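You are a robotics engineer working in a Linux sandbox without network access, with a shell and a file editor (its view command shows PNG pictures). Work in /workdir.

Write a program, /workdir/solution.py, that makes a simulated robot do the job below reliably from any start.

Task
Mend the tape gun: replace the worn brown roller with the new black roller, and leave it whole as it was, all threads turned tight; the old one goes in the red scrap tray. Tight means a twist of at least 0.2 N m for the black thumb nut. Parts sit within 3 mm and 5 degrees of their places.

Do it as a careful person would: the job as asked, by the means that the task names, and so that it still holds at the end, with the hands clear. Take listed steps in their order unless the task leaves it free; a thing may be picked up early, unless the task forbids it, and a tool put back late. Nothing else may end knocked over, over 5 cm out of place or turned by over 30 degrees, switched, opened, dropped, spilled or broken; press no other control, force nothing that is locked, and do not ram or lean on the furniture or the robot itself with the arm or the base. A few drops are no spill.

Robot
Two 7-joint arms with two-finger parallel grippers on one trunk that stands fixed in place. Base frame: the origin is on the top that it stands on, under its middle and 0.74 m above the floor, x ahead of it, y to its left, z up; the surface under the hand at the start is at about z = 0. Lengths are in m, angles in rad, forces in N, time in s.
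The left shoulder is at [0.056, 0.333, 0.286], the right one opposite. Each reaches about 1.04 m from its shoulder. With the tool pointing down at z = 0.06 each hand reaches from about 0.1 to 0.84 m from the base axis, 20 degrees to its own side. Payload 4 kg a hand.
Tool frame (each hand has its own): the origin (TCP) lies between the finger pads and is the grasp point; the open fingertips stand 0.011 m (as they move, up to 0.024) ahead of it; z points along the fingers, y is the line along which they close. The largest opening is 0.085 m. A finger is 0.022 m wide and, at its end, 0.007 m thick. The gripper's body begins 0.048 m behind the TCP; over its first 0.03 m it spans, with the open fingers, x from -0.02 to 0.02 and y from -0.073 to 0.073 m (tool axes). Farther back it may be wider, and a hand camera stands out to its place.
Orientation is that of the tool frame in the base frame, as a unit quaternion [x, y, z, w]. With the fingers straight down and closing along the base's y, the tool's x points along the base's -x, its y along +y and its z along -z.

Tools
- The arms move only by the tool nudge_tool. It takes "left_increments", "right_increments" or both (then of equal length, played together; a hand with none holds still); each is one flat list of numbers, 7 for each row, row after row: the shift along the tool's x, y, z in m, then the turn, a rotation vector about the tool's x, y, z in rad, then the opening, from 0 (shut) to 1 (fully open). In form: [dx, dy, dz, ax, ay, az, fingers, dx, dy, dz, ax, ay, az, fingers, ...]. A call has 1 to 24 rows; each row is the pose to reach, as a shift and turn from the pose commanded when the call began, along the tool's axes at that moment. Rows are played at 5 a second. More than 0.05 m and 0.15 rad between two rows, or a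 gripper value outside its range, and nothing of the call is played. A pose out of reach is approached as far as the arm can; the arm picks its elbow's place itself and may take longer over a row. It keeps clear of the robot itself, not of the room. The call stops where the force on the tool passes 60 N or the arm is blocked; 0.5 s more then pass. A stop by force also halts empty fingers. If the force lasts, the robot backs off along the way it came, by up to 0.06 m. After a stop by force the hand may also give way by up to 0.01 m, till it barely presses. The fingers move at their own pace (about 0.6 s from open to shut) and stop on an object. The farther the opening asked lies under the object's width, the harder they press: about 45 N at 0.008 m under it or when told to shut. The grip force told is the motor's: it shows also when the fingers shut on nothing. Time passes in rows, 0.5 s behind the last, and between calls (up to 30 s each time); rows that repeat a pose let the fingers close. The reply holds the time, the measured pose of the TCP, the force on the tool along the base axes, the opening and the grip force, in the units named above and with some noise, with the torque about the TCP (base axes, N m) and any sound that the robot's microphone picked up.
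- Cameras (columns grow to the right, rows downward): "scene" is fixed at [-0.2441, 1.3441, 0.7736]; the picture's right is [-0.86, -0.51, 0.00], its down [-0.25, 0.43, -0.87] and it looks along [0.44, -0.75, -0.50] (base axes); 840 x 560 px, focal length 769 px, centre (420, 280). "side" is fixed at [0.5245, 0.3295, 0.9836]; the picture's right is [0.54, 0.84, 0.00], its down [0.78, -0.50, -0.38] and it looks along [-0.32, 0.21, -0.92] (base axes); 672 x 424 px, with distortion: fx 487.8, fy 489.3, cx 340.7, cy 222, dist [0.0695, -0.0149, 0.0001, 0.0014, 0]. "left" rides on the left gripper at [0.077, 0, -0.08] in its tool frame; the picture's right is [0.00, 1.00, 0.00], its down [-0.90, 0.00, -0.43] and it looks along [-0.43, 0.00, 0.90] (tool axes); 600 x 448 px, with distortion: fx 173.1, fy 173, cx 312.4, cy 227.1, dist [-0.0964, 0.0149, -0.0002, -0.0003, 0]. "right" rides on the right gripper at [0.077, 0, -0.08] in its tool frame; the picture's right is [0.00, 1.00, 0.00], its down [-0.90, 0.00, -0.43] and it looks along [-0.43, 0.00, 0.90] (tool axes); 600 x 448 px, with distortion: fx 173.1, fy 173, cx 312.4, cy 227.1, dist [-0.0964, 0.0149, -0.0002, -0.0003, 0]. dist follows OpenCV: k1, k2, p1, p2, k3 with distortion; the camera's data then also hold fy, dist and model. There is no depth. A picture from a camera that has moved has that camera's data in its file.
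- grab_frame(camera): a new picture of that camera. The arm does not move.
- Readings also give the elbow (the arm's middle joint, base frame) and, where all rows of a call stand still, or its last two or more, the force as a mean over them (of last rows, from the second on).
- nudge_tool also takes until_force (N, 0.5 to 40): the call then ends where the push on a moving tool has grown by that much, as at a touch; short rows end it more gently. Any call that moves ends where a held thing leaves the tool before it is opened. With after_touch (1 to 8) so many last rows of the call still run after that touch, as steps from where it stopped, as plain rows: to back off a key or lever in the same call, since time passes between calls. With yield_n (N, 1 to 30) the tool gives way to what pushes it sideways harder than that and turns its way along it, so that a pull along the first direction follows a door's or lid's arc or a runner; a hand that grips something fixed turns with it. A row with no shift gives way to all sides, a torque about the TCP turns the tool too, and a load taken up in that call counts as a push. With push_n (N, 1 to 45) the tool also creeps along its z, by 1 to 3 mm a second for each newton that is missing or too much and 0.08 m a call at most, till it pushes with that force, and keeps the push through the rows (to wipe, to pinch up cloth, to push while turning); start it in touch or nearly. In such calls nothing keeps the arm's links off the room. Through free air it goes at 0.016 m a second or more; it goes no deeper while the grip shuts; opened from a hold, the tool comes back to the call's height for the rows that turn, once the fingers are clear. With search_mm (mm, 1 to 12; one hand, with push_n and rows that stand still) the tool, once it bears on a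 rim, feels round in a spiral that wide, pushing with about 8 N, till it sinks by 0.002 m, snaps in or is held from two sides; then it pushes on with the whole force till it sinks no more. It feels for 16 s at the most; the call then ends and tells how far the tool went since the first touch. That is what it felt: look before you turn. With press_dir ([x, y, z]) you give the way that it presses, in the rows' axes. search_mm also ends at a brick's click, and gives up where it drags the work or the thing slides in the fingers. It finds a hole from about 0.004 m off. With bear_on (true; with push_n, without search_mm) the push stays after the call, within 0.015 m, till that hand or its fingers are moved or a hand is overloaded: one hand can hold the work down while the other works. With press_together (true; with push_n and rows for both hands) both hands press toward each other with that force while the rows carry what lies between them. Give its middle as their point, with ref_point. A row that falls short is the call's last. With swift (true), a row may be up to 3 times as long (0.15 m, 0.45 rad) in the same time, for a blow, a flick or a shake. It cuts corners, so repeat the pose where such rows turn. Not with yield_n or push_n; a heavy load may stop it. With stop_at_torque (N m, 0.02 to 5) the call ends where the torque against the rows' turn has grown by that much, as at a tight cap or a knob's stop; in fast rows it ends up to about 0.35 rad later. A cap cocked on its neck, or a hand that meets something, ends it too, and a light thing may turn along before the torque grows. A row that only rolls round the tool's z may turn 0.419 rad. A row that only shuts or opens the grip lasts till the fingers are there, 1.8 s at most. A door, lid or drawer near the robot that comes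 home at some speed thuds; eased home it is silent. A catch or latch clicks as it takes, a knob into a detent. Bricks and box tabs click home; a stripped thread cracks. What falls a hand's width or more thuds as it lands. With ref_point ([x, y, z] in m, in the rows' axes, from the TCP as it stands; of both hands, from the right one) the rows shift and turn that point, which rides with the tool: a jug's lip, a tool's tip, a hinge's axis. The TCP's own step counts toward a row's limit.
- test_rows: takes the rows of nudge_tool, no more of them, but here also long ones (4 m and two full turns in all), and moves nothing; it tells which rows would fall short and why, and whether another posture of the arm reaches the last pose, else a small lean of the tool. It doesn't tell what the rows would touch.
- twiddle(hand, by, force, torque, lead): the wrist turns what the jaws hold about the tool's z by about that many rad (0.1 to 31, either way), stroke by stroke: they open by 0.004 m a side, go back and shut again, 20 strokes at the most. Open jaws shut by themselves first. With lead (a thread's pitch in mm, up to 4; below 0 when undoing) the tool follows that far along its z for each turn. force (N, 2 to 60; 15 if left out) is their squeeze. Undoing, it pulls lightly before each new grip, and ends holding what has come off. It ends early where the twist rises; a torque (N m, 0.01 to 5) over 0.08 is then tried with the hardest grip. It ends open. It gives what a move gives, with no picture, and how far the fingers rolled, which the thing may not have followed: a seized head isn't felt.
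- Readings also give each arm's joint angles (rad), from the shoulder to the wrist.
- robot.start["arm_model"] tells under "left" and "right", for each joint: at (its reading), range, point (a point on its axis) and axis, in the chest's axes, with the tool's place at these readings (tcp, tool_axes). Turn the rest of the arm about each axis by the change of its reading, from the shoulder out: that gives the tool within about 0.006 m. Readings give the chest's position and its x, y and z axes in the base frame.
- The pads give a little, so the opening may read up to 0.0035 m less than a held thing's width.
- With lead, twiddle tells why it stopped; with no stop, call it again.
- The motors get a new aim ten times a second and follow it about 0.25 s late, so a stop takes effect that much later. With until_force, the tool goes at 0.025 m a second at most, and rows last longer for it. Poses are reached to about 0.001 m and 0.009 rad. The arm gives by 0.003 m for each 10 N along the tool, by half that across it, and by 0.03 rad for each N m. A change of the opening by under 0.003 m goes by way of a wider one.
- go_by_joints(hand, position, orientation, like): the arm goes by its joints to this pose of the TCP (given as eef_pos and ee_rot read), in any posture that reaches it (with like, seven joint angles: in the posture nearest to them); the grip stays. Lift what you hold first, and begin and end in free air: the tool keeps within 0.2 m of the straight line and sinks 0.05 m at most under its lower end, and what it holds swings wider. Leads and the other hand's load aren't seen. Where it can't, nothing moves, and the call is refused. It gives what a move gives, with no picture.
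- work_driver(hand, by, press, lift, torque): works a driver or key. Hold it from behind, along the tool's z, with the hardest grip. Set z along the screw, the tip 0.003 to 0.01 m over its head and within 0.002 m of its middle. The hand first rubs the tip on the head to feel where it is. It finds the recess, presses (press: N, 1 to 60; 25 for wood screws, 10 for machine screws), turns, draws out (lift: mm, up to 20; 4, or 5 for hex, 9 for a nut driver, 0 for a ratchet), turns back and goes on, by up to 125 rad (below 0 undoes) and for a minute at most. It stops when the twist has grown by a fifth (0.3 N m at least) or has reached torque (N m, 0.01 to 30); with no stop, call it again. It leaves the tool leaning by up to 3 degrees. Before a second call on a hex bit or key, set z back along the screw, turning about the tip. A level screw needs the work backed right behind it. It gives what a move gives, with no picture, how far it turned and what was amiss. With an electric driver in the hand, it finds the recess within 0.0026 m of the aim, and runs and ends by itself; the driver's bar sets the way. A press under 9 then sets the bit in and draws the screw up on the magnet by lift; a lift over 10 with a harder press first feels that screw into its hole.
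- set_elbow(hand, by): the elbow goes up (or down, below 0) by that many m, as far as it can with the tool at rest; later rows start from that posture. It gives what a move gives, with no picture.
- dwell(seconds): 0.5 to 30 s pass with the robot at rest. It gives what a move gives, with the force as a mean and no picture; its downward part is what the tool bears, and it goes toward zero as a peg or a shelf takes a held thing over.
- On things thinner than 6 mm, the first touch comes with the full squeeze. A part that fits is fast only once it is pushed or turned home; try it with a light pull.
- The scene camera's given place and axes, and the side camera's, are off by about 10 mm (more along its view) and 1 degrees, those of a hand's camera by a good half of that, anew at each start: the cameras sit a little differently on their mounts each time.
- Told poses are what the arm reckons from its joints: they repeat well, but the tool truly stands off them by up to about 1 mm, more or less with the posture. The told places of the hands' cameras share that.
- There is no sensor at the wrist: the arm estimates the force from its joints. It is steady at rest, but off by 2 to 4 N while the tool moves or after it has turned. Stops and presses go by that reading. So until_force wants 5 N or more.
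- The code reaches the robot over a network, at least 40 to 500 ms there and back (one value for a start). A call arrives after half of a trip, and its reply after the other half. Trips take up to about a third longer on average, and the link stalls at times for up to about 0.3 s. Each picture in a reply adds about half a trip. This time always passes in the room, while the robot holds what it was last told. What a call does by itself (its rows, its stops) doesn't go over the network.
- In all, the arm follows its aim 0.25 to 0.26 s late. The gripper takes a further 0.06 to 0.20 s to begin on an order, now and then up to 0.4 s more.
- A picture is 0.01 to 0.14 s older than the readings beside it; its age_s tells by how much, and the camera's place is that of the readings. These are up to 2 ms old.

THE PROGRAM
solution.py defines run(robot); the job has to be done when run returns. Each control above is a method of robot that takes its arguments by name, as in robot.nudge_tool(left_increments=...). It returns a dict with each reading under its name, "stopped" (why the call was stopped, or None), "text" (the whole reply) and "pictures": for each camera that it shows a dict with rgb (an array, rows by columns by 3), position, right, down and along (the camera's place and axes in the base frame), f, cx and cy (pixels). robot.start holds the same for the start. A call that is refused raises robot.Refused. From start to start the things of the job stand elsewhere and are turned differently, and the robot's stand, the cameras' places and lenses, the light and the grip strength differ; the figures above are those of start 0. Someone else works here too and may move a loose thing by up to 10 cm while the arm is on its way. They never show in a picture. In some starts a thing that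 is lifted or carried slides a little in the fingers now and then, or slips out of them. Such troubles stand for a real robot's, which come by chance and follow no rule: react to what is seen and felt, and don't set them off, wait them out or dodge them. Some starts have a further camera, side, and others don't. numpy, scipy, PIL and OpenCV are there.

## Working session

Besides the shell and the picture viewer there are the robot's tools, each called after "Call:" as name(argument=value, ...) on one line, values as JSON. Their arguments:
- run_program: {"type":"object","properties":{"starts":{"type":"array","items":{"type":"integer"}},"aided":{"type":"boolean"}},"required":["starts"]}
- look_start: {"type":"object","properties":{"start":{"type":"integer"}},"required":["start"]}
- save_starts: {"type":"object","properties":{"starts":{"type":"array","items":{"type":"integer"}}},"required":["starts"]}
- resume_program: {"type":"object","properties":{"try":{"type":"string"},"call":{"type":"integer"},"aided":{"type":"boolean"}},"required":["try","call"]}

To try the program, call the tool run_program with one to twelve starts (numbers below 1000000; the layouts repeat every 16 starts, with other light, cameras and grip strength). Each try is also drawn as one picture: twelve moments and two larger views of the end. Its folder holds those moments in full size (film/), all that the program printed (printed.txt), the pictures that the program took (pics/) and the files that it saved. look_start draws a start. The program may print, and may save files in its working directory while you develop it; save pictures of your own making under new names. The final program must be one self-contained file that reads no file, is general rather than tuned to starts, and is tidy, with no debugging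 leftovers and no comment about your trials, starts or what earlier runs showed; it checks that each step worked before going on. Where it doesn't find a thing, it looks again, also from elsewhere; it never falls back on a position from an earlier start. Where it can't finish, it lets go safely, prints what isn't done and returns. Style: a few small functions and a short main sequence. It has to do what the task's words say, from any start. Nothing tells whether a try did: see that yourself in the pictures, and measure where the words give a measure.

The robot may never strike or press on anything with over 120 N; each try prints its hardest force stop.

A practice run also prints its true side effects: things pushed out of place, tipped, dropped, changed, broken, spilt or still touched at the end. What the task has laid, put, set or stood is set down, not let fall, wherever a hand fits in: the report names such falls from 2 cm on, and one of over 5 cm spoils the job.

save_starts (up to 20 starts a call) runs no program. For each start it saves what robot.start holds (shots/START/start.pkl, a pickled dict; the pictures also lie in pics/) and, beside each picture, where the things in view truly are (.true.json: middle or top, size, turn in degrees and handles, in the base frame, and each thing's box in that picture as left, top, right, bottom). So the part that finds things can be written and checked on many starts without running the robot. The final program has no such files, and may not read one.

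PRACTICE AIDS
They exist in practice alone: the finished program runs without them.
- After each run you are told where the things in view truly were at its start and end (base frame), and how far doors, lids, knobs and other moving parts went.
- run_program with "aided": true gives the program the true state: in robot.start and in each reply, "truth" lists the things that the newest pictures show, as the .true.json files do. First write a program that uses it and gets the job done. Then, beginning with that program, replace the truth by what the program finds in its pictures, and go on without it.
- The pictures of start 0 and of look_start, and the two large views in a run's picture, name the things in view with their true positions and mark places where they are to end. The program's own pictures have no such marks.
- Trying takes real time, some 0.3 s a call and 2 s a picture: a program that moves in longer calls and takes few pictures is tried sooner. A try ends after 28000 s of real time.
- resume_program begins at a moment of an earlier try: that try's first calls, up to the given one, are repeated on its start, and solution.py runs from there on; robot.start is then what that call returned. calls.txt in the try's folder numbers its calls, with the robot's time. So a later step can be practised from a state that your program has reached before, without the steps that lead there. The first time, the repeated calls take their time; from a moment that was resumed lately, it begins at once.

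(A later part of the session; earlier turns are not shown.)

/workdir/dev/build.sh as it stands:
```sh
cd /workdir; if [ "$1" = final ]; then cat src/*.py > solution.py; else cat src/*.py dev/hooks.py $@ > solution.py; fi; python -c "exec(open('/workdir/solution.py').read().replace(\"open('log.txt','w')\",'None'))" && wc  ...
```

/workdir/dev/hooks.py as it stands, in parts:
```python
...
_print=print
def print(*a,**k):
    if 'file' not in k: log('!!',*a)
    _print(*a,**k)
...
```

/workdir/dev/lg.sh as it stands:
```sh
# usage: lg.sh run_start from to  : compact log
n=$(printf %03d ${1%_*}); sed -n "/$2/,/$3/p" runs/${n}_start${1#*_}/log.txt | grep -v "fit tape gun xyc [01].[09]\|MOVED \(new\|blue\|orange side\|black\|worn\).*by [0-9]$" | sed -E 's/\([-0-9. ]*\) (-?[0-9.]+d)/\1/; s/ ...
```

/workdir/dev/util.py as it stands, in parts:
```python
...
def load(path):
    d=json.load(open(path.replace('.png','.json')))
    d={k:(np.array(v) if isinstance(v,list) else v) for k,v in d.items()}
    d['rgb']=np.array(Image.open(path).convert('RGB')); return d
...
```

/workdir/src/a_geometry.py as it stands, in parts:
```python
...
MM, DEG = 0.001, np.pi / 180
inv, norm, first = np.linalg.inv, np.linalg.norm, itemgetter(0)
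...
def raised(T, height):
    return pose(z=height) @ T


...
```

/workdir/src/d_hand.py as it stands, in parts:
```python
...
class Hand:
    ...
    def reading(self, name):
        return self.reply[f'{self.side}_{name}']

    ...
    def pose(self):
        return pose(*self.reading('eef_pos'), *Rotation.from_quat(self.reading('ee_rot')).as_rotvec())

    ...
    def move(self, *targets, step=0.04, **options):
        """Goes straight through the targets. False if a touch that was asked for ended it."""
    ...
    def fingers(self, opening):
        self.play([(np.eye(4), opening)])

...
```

```bash
cd /workdir; cat > dev/nutrel.py <<'EOF'
import pickle,sys,numpy as np
for r in sys.argv[1:]:
    a,b=r.split('_'); F=pickle.load(open(f'runs/{int(a):03d}_start{b}/fits.pkl','rb'))
    last=None; out=[]
    for f in F:
        if f['pic']==last: continue
        last=f['pic']; g=[t for t in f['truth'] if t['name']=='orange tape gun']
        ns=[t for t in f['truth'] if t['name']=='black thumb nut' and np.linalg.norm(np.array(t['centre'][:2])-f['tool'][:2,3])<0.02 and f['tool'][2,3]<0.1 and t['centre'][2]>0.05]
        if g and ns and f['width']>0.028: out.append(f"p{last}:{(ns[0]['yaw']-g[0]['yaw'])%360:.0f}/{ns[0]['centre'][2]*1000:.0f}")
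    print(r,' '.join(out))
EOF
python dev/nutrel.py 21_21 21_17 21_19 21_20 21_23 21_26 21_27 21_31
```

```text
21_21 p28:87/66 p29:264/66 p30:73/67 p31:247/67 p32:66/68 p33:243/68 p34:65/69 p35:245/69 p36:64/70 p37:244/70 p38:63/71 p39:245/71 p40:48/71 p41:46/71 p46:46/71
21_17 p28:89/66 p29:269/66 p30:82/67 p31:258/67 p32:67/68 p33:241/68 p34:61/69 p35:236/69 p36:56/70 p37:234/70 p38:51/71 p39:232/71 p40:49/71 p41:230/71 p42:230/71 p61:89/66 p62:266/66 p63:80/67 p64:247/67 p65:62/68 p66:245/68 p67:65/69 p68:243/69 p69:62/70 p70:242/70 p71:58/71 p72:238/71 p73:57/71 p74:240/71 p75:240/71 p130:54/71 p131:238/70 p132:70/70 p133:252/70 p134:71/69 p135:255/69 p136:74/68 p137:255/68 p138:76/67 p139:256/67 p140:256/67 p148:70/71 p149:250/70 p150:69/70 p151:249/69 p152:75/69 p153:253/68 p154:75/68 p155:255/67 p156:79/67 p157:262/67 p158:262/67 p171:158/66 p182:68/66 p193:337/66 p204:247/66 p212:196/65 p223:176/66 p234:84/66 p245:351/66 p256:248/65 p263:202/65
21_19 p24:88/66 p25:262/66 p26:78/67 p27:249/67 p28:66/68 p29:243/68 p30:65/69 p31:244/69 p32:64/70 p33:246/70 p34:64/71 p35:246/71 p36:66/71 p37:246/71 p38:246/71 p57:90/66 p58:264/66 p59:76/67 p60:244/67 p61:65/68 p62:234/68 p63:51/69 p64:227/69 p65:42/70 p66:220/70 p67:35/71 p68:211/71 p69:21/71 p70:201/71 p71:201/71 p124:69/71 p125:252/70 p126:70/70 p127:250/69 p128:72/69 p129:250/68 p130:71/68 p131:248/67 p132:69/67 p133:248/66 p134:248/66 p142:31/71 p143:216/71 p144:36/70 p145:224/70 p146:47/69 p147:233/69 p148:62/68 p149:253/68 p150:69/67 p151:249/67 p152:249/67 p158:239/66 p169:157/66 p180:67/66 p191:338/66 p202:248/65 p207:217/65 p220:158/66 p231:67/66 p242:337/66 p253:247/66 p264:168/65
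21_20 p24:89/66 p25:266/66 p26:74/67 p27:245/67 p28:63/68 p29:243/68 p30:64/69 p31:239/69 p32:58/70 p33:236/70 p34:53/71 p35:230/71 p36:49/71 p37:230/71 p38:230/71 p57:89/66 p58:269/66 p59:84/67 p60:260/67 p61:66/68 p62:245/68 p63:47/69 p64:211/69 p65:13/70 p66:180/70 p67:356/70 p68:171/71 p69:346/71 p70:160/71 p71:160/71 p125:327/71 p126:158/71 p127:340/70 p128:161/70 p129:341/69 p130:158/69 p131:339/68 p132:173/68 p133:355/67 p134:177/67 p135:177/67 p143:294/71 p144:113/70 p145:293/70 p146:114/69 p147:294/69 p148:117/68 p149:294/68 p150:113/67 p151:299/67 p152:123/66 p153:123/66 p166:82/66 p170:41/66 p181:306/66 p190:220/66 p197:159/66 p205:103/65 p218:23/66 p229:292/66 p240:203/66 p251:113/65 p257:74/65
21_23 p28:90/66 p29:268/66 p30:82/67 p31:257/67 p32:63/68 p33:237/68 p34:53/69 p35:226/69 p36:46/70 p37:217/70 p38:36/71 p39:214/71 p40:27/71 p41:202/71 p42:202/71 p61:90/66 p62:265/66 p63:77/67 p64:248/67 p65:61/68 p66:241/68 p67:51/69 p68:212/69 p69:28/70 p70:199/70 p71:15/71 p72:190/71 p73:2/71 p74:188/71 p75:188/71 p128:24/71 p129:216/71 p130:43/70 p131:227/70 p132:55/69 p133:237/69 p134:68/68 p135:250/68 p136:68/67 p137:251/67 p138:251/67 p146:25/71 p147:208/71 p148:27/70 p149:207/70 p150:24/69 p151:206/69 p152:24/68 p153:210/68 p154:30/67 p155:213/67 p156:213/67 p169:157/66 p180:68/66 p191:337/66 p202:247/66 p213:168/65 p226:113/66 p237:23/66 p248:292/66 p259:202/66 p266:157/65
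21_26 p28:89/66 p29:265/66 p30:82/67 p31:259/67 p32:67/68 p33:235/68 p34:53/69 p35:229/69 p36:41/70 p37:217/70 p38:28/71 p39:192/71 p40:4/71 p41:188/71 p42:188/71 p61:90/66 p62:263/66 p63:66/67 p64:243/67 p65:66/68 p66:246/68 p67:60/69 p68:246/69 p69:64/70 p70:246/70 p71:66/71 p72:246/71 p73:62/71 p74:245/71 p75:245/71 p134:348/71 p135:169/70 p136:353/70 p137:178/69 p138:10/69 p139:203/69 p140:28/68 p141:216/68 p142:39/67 p143:222/67 p144:222/67 p152:27/71 p153:206/70 p154:25/70 p155:204/69 p156:27/69 p157:207/68 p158:25/68 p159:212/67 p160:35/67 p161:227/67 p162:227/67 p175:130/66 p186:24/66 p197:292/66 p207:211/66 p216:136/65 p219:137/65 p222:137/65 p226:137/65 p239:141/66 p250:67/66 p261:337/66 p272:247/66 p283:166/65
21_27 p24:90/66 p25:264/66 p26:83/67 p27:253/67 p28:67/68 p29:243/68 p30:63/69 p31:244/69 p32:64/70 p33:245/70 p34:61/71 p35:244/71 p36:66/71 p37:247/71 p38:247/71 p57:90/66 p58:259/66 p59:62/67 p60:242/67 p61:66/68 p62:244/68 p63:61/69 p64:242/69 p65:62/70 p66:237/70 p67:45/71 p68:221/71 p69:40/71 p70:221/71 p71:221/71 p124:70/71 p125:251/70 p126:72/70 p127:247/69 p128:70/69 p129:250/68 p130:70/68 p131:253/67 p132:70/67 p133:249/66 p134:249/66 p142:88/71 p143:273/70 p144:103/70 p145:300/70 p146:127/69 p147:307/69 p148:131/68 p149:320/68 p150:143/67 p151:342/67 p152:342/67 p165:157/66 p176:68/66 p187:337/66 p198:248/65 p204:214/65 p217:248/66 p228:158/66 p239:68/66 p250:338/66 p261:248/65 p266:221/65
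21_31 p24:87/66 p25:265/66 p26:79/67 p27:247/67 p28:63/68 p29:243/68 p30:59/69 p31:234/69 p32:54/70 p33:226/70 p34:43/71 p35:219/71 p36:35/71 p37:212/71 p38:212/71 p57:89/66 p58:261/66 p59:70/67 p60:244/67 p61:65/68 p62:246/68 p63:61/69 p64:233/69 p65:49/70 p66:229/70 p67:40/71 p68:216/71 p69:25/71 p70:203/71 p71:203/71 p128:340/71 p129:159/70 p130:339/70 p131:159/69 p132:338/69 p133:158/68 p134:340/68 p135:165/67 p136:353/67 p137:177/67 p138:177/67 p146:342/71 p147:158/70 p148:343/70 p149:158/69 p150:339/69 p151:158/68 p152:339/68 p153:162/67 p154:340/67 p155:158/66 p156:158/66 p169:84/66 p174:32/66 p185:292/66 p196:203/66 p207:120/65 p220:67/66 p231:337/66 p242:247/66 p253:157/65 p258:128/65
```

```bash
cd /workdir; python - <<'EOF'
import pickle,numpy as np
F=pickle.load(open('runs/021_start21/fits.pkl','rb'))
for f in F:
    if 27<=f['pic']<=41:
        T=f['T']; print(f['pic'],np.round(f['tool'][:3,3]*1000,1),np.round((T[:3,:3]@[0,.042,0]+T[:3,3])[:2]*1000,1),f['width'])
EOF
W=250 sh dev/lg.sh 21_22 "STEP set_aside blue" "STEP withdraw" | head -24;  W=250 sh dev/lg.sh 21_30 "STEP put_on new" "END" | awk '!s[substr($0,10,60)]++' | head -50
```

```text
27 [231.5 315.9  87.1] [232.2 315.2] 0.026
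27 [231.5 315.9  87.1] [232.2 315.2] 0.026
28 [230.3 312.4  89.5] [231.2 312.2] 0.0308
29 [230.3 312.8  85. ] [230.7 312.1] 0.0308
30 [230.1 312.8  86.8] [231.2 311.1] 0.0312
31 [230.4 311.7  86.3] [231.5 311.9] 0.0316
32 [229.4 312.5  87.1] [230.6 312.4] 0.0316
33 [230.7 312.8  87.7] [231.8 311.5] 0.0316
34 [229.8 312.6  88.3] [232.  309.7] 0.0316
35 [229.9 312.6  88.1] [230.7 311.6] 0.0312
36 [230.9 312.5  89.1] [231.1 310.8] 0.0316
37 [230.5 311.9  89.5] [230.7 311.2] 0.0316
38 [230.  312.6  90. ] [229.8 311.1] 0.0312
39 [229.8 312.1  90.5] [228.6 309.4] 0.0316
40 [230.1 312.8  90.1] [232.3 309.6] 0.0316
41 [230.  312.3  90.8] [230.1 315.4] 0.0304
[247 415s] STEP set_aside blue guard rt 913
[260 430s] p87 fit tape gun xyzabc 1.00 -27.9d tilt 0.5 err (-0.1 -0.2 0.3) true -28d 0 
[262 434s] TAKE -28.0d tilt 0.5 err (0.2 0.0 0.4) true -28d 0 tool (318.3 228.6 149.6) h -28 lean 0 w 0.04 g 42.9
[263 434s] test left hand would fall short: row 3, 4 (row 3: the arm would meet the other arm; short by 0.023 m and 0.017 rad; another posture of 
[263 434s] !! set_aside: the blue guard cannot be brought to its place in this grip
[266 436s] TAKE -27.5d tilt 0.1 err (0.5 0.3 0.5) true -27d 1 tool (359.7 209.1 329.8) h -28 lean 0 w 0.04 g 42.8
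[267 436s] test left hand would fall short: row 3, 4 (row 3: the arm would meet the other arm; short by 0.034 m and 0.0 rad; another posture of th
[267 436s] !! set_aside: the blue guard cannot be brought to its place in this grip
[270 439s] TAKE -27.5d err (0.1 0.2 -0.2) true -27d 1 tool (358.4 209.0 330.1) h -28 lean 0 w 0.04 g 42.8
[271 439s] test left hand would fall short: row 3, 4 (row 3: the arm would meet the other arm; short by 0.034 m and 0.0 rad; another posture of th
[271 439s] !! set_aside: the blue guard cannot be brought to its place in this grip
[274 441s] TAKE -28.0d err (-0.3 0.6 -0.1) true -28d 1 tool (359.0 207.4 330.2) h -28 lean -0 w 0.04 g 43.1
[275 441s] test left hand would fall short: row 3, 4 (row 3: the arm would meet the other arm; short by 0.033 m and 0.0 rad; another posture of th
[275 441s] !! set_aside: the blue guard cannot be brought to its place in this grip
[278 443s] TAKE -27.5d err (0.1 -0.2 0.6) true -27d 1 tool (358.4 208.6 329.9) h -28 lean 0 w 0.04 g 43.4
[279 443s] test left hand would fall short: row 3, 4 (row 3: the arm would meet the other arm; short by 0.034 m and 0.0 rad; another posture of th
[279 443s] !! set_aside: the blue guard cannot be brought to its place in this grip
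[282 446s] TAKE -28.1d err (-0.2 0.8 -0.2) true -28d 1 tool (359.0 208.6 330.1) h -28 lean 0 w 0.04 g 43.5
[283 446s] test left hand would fall short: row 3, 4 (row 3: the arm would meet the other arm; short by 0.035 m and 0.0 rad; another posture of th
[283 446s] !! set_aside: the blue guard cannot be brought to its place in this grip
[283 446s] STEP withdraw rt 959
[312 618s] STEP put_on new roller rt 1138
[319 628s] p102 fit new roller xy 0.41 0.0d err (-117.6 -453.7 0.0) true -56d 0 
[319 628s] p102 fit new roller xyc 0.34 58.0d tilt 90.0 err (-123.4 -458.4 -8.9) true -56d 0 
[319 628s] p102 fit new roller xyc 0.48 -121.7d tilt 90.0 err (-123.3 -457.8 -8.9) true -56d 0 
[319 628s] p102 fit new roller xyc 0.49 -121.0d tilt 90.0 err (-123.4 -457.8 -8.9) true -56d 0 
[319 628s] p102 fit new roller xyc 0.33 58.4d tilt 90.0 err (-123.5 -458.3 -8.9) true -56d 0 
[319 628s] p102 fit new roller xyc 0.37 52.7d tilt 90.0 err (287.8 -329.0 -4.9) true -56d 0 
[319 628s] p102 fit new roller xyc 0.38 72.3d tilt 90.0 err (285.0 -325.9 -4.9) true -56d 0 
[322 632s] p103 fit new roller xy 0.47 0.0d err (-120.0 -456.9 0.0) true -56d 0 
[322 632s] p103 fit new roller xyc 0.46 178.1d tilt 90.0 err (-149.3 -475.4 -8.9) true -56d 0 
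[322 632s] p103 fit new roller xyc 0.43 6.1d tilt 90.0 err (-147.3 -473.3 -8.9) true -56d 0 
[322 632s] p103 fit new roller xyc 0.46 -28.5d tilt 90.0 err (-142.2 -473.0 -8.9) true -56d 0 
[322 632s] p103 fit new roller xyc 0.49 -176.2d tilt 90.0 err (-148.6 -474.0 -8.9) true -56d 0 
[322 632s] p103 fit new roller xyc 0.61 -127.3d tilt 90.0 err (285.8 -333.0 -4.9) true -56d 0 
[322 632s] p103 fit new roller xyc 0.52 -122.6d tilt 90.0 err (285.6 -334.1 -4.9) true -56d 0 
[325 638s] p104 fit new roller xy 0.53 0.0d err (-227.8 -530.1 0.0) true -56d 0 
[325 638s] p104 fit new roller xy 0.52 0.0d err (-160.2 -464.1 0.0) true -56d 0 
[325 638s] p104 fit new roller xy 0.88 0.0d err (1.3 1.3 0.0) true -56d 0 
[328 642s] p105 fit new roller xy 0.97 0.0d err (1.2 0.7 0.0) true -56d 0 
[330 644s] p106 fit new roller xy 0.90 0.0d err (1.5 1.0 0.0) true -56d 0 
[334 651s] TAKE -0.4d err (1.6 0.5 0.2) true -56d 0 tool (159.4 443.5 150.3) h 105 lean 24 w 0.0275 g 29.9
[335 651s] test right hand would fall short: row 2, 3, 4 (row 2: the arm would meet the robot's body; short by 0.14 m and 0.017 rad; another postu
[342 651s] !! put_on: the new roller cannot be brought to its place in this grip
[343 656s] TAKE -0.4d tilt 0.1 err (1.3 0.8 -0.3) true -56d 0 tool (160.1 443.8 149.8) h 105 lean 24 w 0.0275 g 29.5
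[370 669s] TAKE -0.4d tilt 0.1 err (1.2 0.6 -0.1) true -56d 0 tool (160.0 443.6 151.0) h 105 lean 24 w 0.0275 g 29.6
[379 674s] TAKE -0.4d tilt 0.1 err (1.2 0.6 0.9) true -56d 0 tool (160.0 443.6 151.0) h 105 lean 24 w 0.0275 g 29.7
[387 674s] STEP withdraw rt 1226
[389 680s] call {} (167.6 405.0 174.6) F [2.3, -1.0, 0.1] T 0.16 w 0.0275 29.9 ['right hand out of reach, approached as far as the arm can: row 3 (row 3: the arm would meet the other arm; short by 0.013 m and 0.07 rad)']
[389 680s] !! withdraw: the right hand did not get where it was sent
[391 682s] call {} (167.2 405.1 173.5) F [1.3, -0.8, 0.8] T 0.24 w 0.0275 30.1 ['right hand out of reach, approached as far as the arm can: row 2 (row 2: the arm would meet the other arm; short by 0.025 m and 0.122 rad)']
[393 684s] call {} (167.2 405.1 173.5) F [1.2, -0.7, 0.8] T 0.17 w 0.0275 29.9 ['right hand out of reach, approached as far as the arm can: row 2 (row 2: the arm would meet the other arm; short by 0.025 m and 0.122 rad)']
[395 687s] call {} (167.2 405.1 173.5) F [1.0, -0.9, 0.5] T 0.12 w 0.0275 29.7 ['right hand out of reach, approached as far as the arm can: row 2 (row 2: the arm would meet the other arm; short by 0.025 m and 0.122 rad)']
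[397 689s] call {} (167.2 405.1 173.5) F [1.2, -0.7, 0.7] T 0.06 w 0.0275 30.4 ['right hand out of reach, approached as far as the arm can: row 2 (row 2: the arm would meet the other arm; short by 0.025 m and 0.122 rad)']
[399 692s] call {} (167.2 405.2 173.5) F [1.1, -0.3, 0.4] T -0.04 w 0.0275 30.1 ['right hand out of reach, approached as far as the arm can: row 2 (row 2: the arm would meet the other arm; short by 0.025 m and 0.122 rad)']
[399 692s] !! Not done: put on the new roller
[399 692s] !! Not done: put on the blue guard
[399 692s] !! Not done: put on the side cover
[399 692s] !! Not done: screw on the thumb nut
[399 692s] !! Not done: tighten the thumb nut
[399 692s] !! Not done: put back the tape gun
[399 692s] END rt 1243
```

```bash
cd /workdir; W=280 sh dev/lg.sh 21_29 "STEP set_aside blue" "STEP withdraw" | head -40; echo;  W=280 sh dev/lg.sh 21_26 "STEP set_aside side" "STEP set_aside blue" | head -40; echo; W=200 sh dev/lg.sh 21_31 "STEP put_on blue" "STEP put_on side" | head -30
```

```text
[247 455s] STEP set_aside blue guard rt 925
[260 471s] p87 fit tape gun xyzabc 1.00 0.3d tilt 0.5 err (-0.8 0.1 0.1) true 1d 0 
[262 475s] TAKE 0.3d tilt 0.4 err (-1.4 0.2 0.2) true 0d 0 tool (214.8 102.6 149.9) h 0 lean -0 w 0.0399 g 29.3
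[264 478s] call {} (381.9 275.4 150.6) F [0.3, 0.9, -0.3] T -0.09 w 0.0355 2.4 ['heard: thud']
[264 478s] !! set_aside: the blue guard slipped out of the fingers
[265 479s] MOVED blue guard [0.441, 0.296, 0.025] -147.0 90 by 44
[272 484s] p89 fit blue guard xyc 0.24 -155.3d err (-1.3 -9.2 0.2) true -147d 90 
[272 484s] p89 fit blue guard xyc 0.27 -156.7d err (-4.8 -1.6 0.2) true -147d 90 
[272 484s] p89 fit blue guard xyc 0.96 24.2d tilt 90.0 err (-1.3 0.2 -0.5) true -147d 90 
[272 484s] p89 fit blue guard xyc 0.95 24.1d tilt 90.0 err (-1.4 0.2 -0.5) true -147d 90 
[274 487s] !! set_aside: the blue guard is out of reach
[277 490s] !! set_aside: the blue guard is out of reach
[280 492s] !! set_aside: the blue guard is out of reach
[283 495s] !! set_aside: the blue guard is out of reach
[286 498s] !! set_aside: the blue guard is out of reach
[286 498s] STEP withdraw rt 975

[236 480s] STEP set_aside side cover rt 1001
[249 499s] p85 fit tape gun xyzabc 0.97 9.8d tilt 0.6 err (0.3 0.8 0.5) true 10d 0 
[251 502s] TAKE 10.2d tilt 0.1 err (0.1 -0.3 0.4) true 10d 0 tool (247.9 507.9 150.4) h 100 lean -0 w 0.008 g 44.9
[253 505s] CARRY 10.0d tilt 0.1 err (-0.2 0.1 0.8) true 10d 0 tool (383.5 726.3 149.8) h 100 lean -0 w 0.008 g 45.0
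[254 505s] p86 fit side cover xzb 0.93 10.0d tilt 0.2 err (0.8 0.0 -1.0) true 10d 1 
[256 510s] call {'until_force': 10} (382.9 726.1 45.6) F [0.9, -0.5, 1.4] T 0.09 w 0.0 34.2 STOP ['stopped in row 9 (left hand): the held thing left the tool; the commanded pose is now the measured one']
[256 510s] !! set_aside: the side cover slipped out of the fingers
[264 522s] p88 fit side cover xyc 0.77 -170.0d err (-0.7 0.8 -0.0) true 10d 0 
[264 522s] p88 fit side cover xyc 0.99 10.0d err (-0.6 0.5 0.0) true 10d 0 
[264 522s] p88 fit side cover xyc 0.32 7.6d err (158.7 -494.6 0.0) true 10d 0 
[264 522s] p88 fit side cover xyc 0.30 -171.3d err (158.6 -498.9 0.0) true 10d 0 
[269 530s] p90 fit side cover xyc 0.98 10.0d err (-0.4 0.6 0.0) true 10d 0 
[271 533s] p91 fit side cover xyc 0.91 10.0d err (-0.1 0.5 0.0) true 10d 0 
[275 540s] TAKE 10.1d tilt 0.1 err (0.2 0.8 0.3) true 10d 0 tool (395.0 726.0 150.7) h 100 lean 0 w 0.008 g 44.9
[277 543s] CARRY 9.8d tilt 0.3 err (-0.5 0.5 0.3) true 10d 0 tool (86.2 718.6 149.7) h 100 lean 0 w 0.008 g 45.4
[278 543s] p92 fit side cover xzb 0.94 9.8d tilt 0.4 err (-0.4 0.2 -1.2) true 10d 0 
[281 551s] call {'until_force': 5} (86.7 718.5 30.8) F [0.7, 2.0, 0.2] T -0.09 w 0.008 44.5 STOP 
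[284 554s] p93 fit side cover xyc 0.94 9.9d err (0.3 0.9 0.0) true 10d 0 
[284 554s] STEP set_aside blue guard rt 1087

[328 614s] STEP put_on blue guard rt 1132
[332 620s] p105 fit blue guard xyc 0.90 16.0d err (0.6 -1.0 0.2) true 16d 0 
[333 622s] MOVED blue guard [0.25, -0.189, 0.025] 20.0 0 by 60
[334 622s] p106 fit blue guard xyc 0.00 16.0d err (56.6 -35.0 0.2) true 20d 0 
[340 630s] p108 fit blue guard xyc 0.98 19.0d err (-0.3 -0.8 0.2) true 20d 0 
[340 630s] !! put_on: the blue guard was not seen where it had been
[344 636s] p109 fit blue guard xyc 0.91 19.5d err (0.2 0.1 0.2) true 20d 0 
[346 638s] p110 fit blue guard xyc 0.93 19.4d err (0.8 0.1 0.2) true 20d 0 
[350 646s] TAKE 19.2d tilt 0.2 err (0.0 0.5 -0.3) true 20d 0 tool (250.4 -194.1 150.5) h 19 lean -0 w 0.04 g 51.3
[352 649s] CARRY 16.8d tilt 0.2 err (-0.3 0.4 0.5) true 18d 0 tool (242.0 203.8 149.3) h 17 lean -0 w 0.04 g 51.0
[353 649s] p111 fit blue guard xzb 0.66 16.8d tilt 0.5 err (-1.6 0.0 -2.3) true 18d 0 
[355 651s] p112 fit blue guard xzb 0.73 16.3d tilt 0.2 err (-0.6 0.1 -0.5) true 17d 0 
[358 655s] FEED True 16.4d tilt 0.3 err (-0.2 -0.4 -0.7) true 17d 0 tool (243.2 203.1 131.6) h 16 lean -0 w 0.04 g 51.1
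[359 655s] p113 fit blue guard xzb 0.68 16.4d tilt 0.3 err (-0.8 0.5 -0.4) true 17d 0 
[361 662s] SLIDE_HOME True 16.4d tilt 0.3 err (-0.7 -0.2 -0.5) true 17d 0 tool (243.3 203.4 68.4) h 16 lean -0 w 0.04 g 50.9
[364 666s] p114 fit blue guard xyz 0.93 16.9d err (0.2 -0.6 -0.2) true 17d 0 
[364 666s] STEP put_on side cover rt 1191
```

```bash
cd /workdir; grep -h "TAKE" runs/021_start*/log.txt | grep -v "lean -\?[01] " | cut -c1-170 | head; cat > dev/x2.py <<'EOF'

def run(robot):
    h=Hand(robot,'right')
    def say(tag):
        tr=robot.grab_frame(camera='right')['truth']
        g=[t for t in tr if t['name']=='orange tape gun'][0]
        n=min((t for t in tr if t['name']=='black thumb nut'),key=lambda t:norm(h.pose[:2,3]-t['centre'][:2]))
        _print(tag,'gun',g['yaw'],'rel',(n['yaw']-g['yaw'])%360,n['centre'],n['tilt'],'Tz',h.reading('wrist_torque')[2],'w',h.reading('width'))
    def roll(a): h.move(h.pose@pose(rz=a*DEG))
    say('start'); h.fingers(0.021); say('closed')
    for k in range(2): roll(-8); say('undo 8')
    roll(16); say('back 16')
    h.fingers(0.04); roll(-85); h.fingers(0.021); say('closed')
    for k in range(3): roll(28); say('tighten 28')
    for k in range(3): roll(-28); say('undo 28')
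    h.fingers(0.04); roll(84); h.fingers(0.021); say('closed')
    for k in range(4): roll(-12); say('undo 12')
    h.move(raised(h.pose,0.007),step=0.002); say('lift')
    h.move(raised(h.pose,-0.007),step=0.002); h.fingers(0.04)
EOF
sh dev/build.sh dev/x2.py
```

```text
[328 576s]   TAKE  (277.3 473.7 100.1) 0.3d tilt 0.1 err (0.3 0.7 0.1) true -134d 0 tool (273.8 467.6 149.0) h 60 lean 24 w 0.0273 g 39.8
[315 503s]   TAKE  (275.0 444.0 101.3) 0.3d tilt 0.0 err (0.0 0.0 0.3) true -133d 0 tool (271.4 437.7 150.4) h 60 lean 24 w 0.0272 g 48.1
[290 460s]   TAKE  (241.4 -76.0 101.7) 1.9d tilt 0.1 err (0.3 0.0 -0.3) true 3d 0 tool (233.7 -76.2 150.1) h 2 lean 24 w 0.0281 g 39.8
[328 525s]   TAKE  (386.2 324.2 101.4) 0.2d tilt 0.2 err (0.1 0.3 0.4) true 98d 0 tool (383.5 321.8 150.2) h 45 lean 12 w 0.0276 g 39.3
[334 651s]   TAKE  (157.6 450.5 102.2) -0.4d tilt 0.0 err (1.6 0.5 0.2) true -56d 0 tool (159.4 443.5 150.3) h 105 lean 24 w 0.0275 g 29.9
[343 656s]   TAKE  (158.2 450.8 101.7) -0.4d tilt 0.1 err (1.3 0.8 -0.3) true -56d 0 tool (160.1 443.8 149.8) h 105 lean 24 w 0.0275 g 29.5
[352 660s]   TAKE  (158.2 450.8 101.7) -0.4d tilt 0.1 err (1.3 0.8 -0.3) true -56d 0 tool (160.1 443.8 149.8) h 105 lean 24 w 0.0275 g 29.0
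[361 665s]   TAKE  (158.2 450.8 101.7) -0.4d tilt 0.1 err (1.3 0.8 -0.3) true -56d 0 tool (160.1 443.8 149.8) h 105 lean 24 w 0.0275 g 29.7
[370 669s]   TAKE  (158.1 450.6 102.9) -0.4d tilt 0.1 err (1.2 0.6 -0.1) true -56d 0 tool (160.0 443.6 151.0) h 105 lean 24 w 0.0275 g 29.6
[379 674s]   TAKE  (158.1 450.6 102.9) -0.4d tilt 0.1 err (1.2 0.6 0.9) true -56d 0 tool (160.0 443.6 151.0) h 105 lean 24 w 0.0275 g 29.7
1181 solution.py
```

Call:
resume_program(try="021_start21", call=113, aided=true)

```text
start 21: the program ran to its end; ended at 286 s after 41 calls; force stops 0; side effects: none; picture: runs/022_start21/film.png
truly, at the start (base frame, m): orange tape gun middle [0.234, 0.241, 0.036], turned 0.0 degrees; new black roller middle [0.343, 0.392, 0.023], turned -18.0 degrees; blue guard middle [0.161, 0.276, 0.029], turned 0.0 degrees; orange side cover middle [0.166, 0.27, 0.063], turned 0.0 degrees; black thumb nut middle [0.177, 0.312, 0.065], turned 0.0 degrees; black thumb nut middle [0.178, 0.228, 0.065], turned 0.0 degrees; worn brown roller middle [0.151, 0.268, 0.027], turned 0.0 degrees; red scrap tray top [0.179, 0.004, 0.004], turned -129.0 degrees; tape gun leaflet middle [0.493, 0.316, 0.133], turned -93.0 degrees; red scrap tray middle [0.179, 0.004, 0.011], turned -129.0 degrees; green spares tray middle [0.177, 0.462, 0.011], turned -64.0 degrees
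truly, at the end (base frame, m): orange tape gun middle [0.306, 0.26, 0.036], turned 18.0 degrees; new black roller middle [0.343, 0.392, 0.023], turned -18.0 degrees; blue guard middle [0.226, 0.272, 0.029], turned 18.0 degrees; orange side cover middle [0.233, 0.267, 0.063], turned 18.0 degrees; black thumb nut middle [0.231, 0.311, 0.071], turned 102.0 degrees; black thumb nut middle [0.256, 0.23, 0.065], turned 18.0 degrees; worn brown roller middle [0.219, 0.261, 0.027], turned 18.0 degrees; red scrap tray top [0.179, 0.004, 0.004], turned -129.0 degrees; green spares tray middle [0.177, 0.462, 0.011], turned -64.0 degrees; tape gun leaflet middle [0.493, 0.316, 0.133], turned -93.0 degrees; red scrap tray middle [0.179, 0.004, 0.011], turned -129.0 degrees
start gun 5.0 rel 48.0 [0.232, 0.31, 0.071] 0 Tz -0.11 w 0.0312
closed gun 5.0 rel 48.0 [0.23, 0.311, 0.071] 0 Tz -0.03 w 0.026
undo 8 gun 10.0 rel 50.0 [0.228, 0.312, 0.071] 0 Tz -0.19 w 0.026
undo 8 gun 17.0 rel 51.0 [0.229, 0.311, 0.071] 0 Tz -0.12 w 0.026
back 16 gun 17.0 rel 35.0 [0.229, 0.311, 0.071] 0 Tz -0.07 w 0.026
closed gun 17.0 rel 36.0 [0.232, 0.31, 0.071] 0 Tz -0.11 w 0.0256
tighten 28 gun 18.0 rel 7.0 [0.232, 0.309, 0.071] 0 Tz 0.06 w 0.0256
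tighten 28 gun 18.0 rel 339.0 [0.23, 0.31, 0.071] 0 Tz 0.13 w 0.0256
tighten 28 gun 18.0 rel 311.0 [0.229, 0.31, 0.071] 0 Tz 0.14 w 0.0256
undo 28 gun 18.0 rel 339.0 [0.229, 0.31, 0.071] 0 Tz -0.08 w 0.0256
undo 28 gun 18.0 rel 7.0 [0.231, 0.309, 0.071] 0 Tz 0.04 w 0.0256
undo 28 gun 18.0 rel 35.0 [0.232, 0.311, 0.071] 0 Tz -0.02 w 0.0256
closed gun 18.0 rel 35.0 [0.229, 0.311, 0.071] 0 Tz -0.11 w 0.026
undo 12 gun 18.0 rel 48.0 [0.229, 0.311, 0.071] 0 Tz 0.02 w 0.026
undo 12 gun 18.0 rel 59.0 [0.229, 0.31, 0.071] 0 Tz 0.05 w 0.026
undo 12 gun 18.0 rel 71.0 [0.231, 0.311, 0.072] 0 Tz 0.01 w 0.026
undo 12 gun 18.0 rel 83.0 [0.231, 0.31, 0.071] 0 Tz 0.08 w 0.026
lift gun 18.0 rel 83.0 [0.231, 0.311, 0.079] 0 Tz 0.11 w 0.026
```

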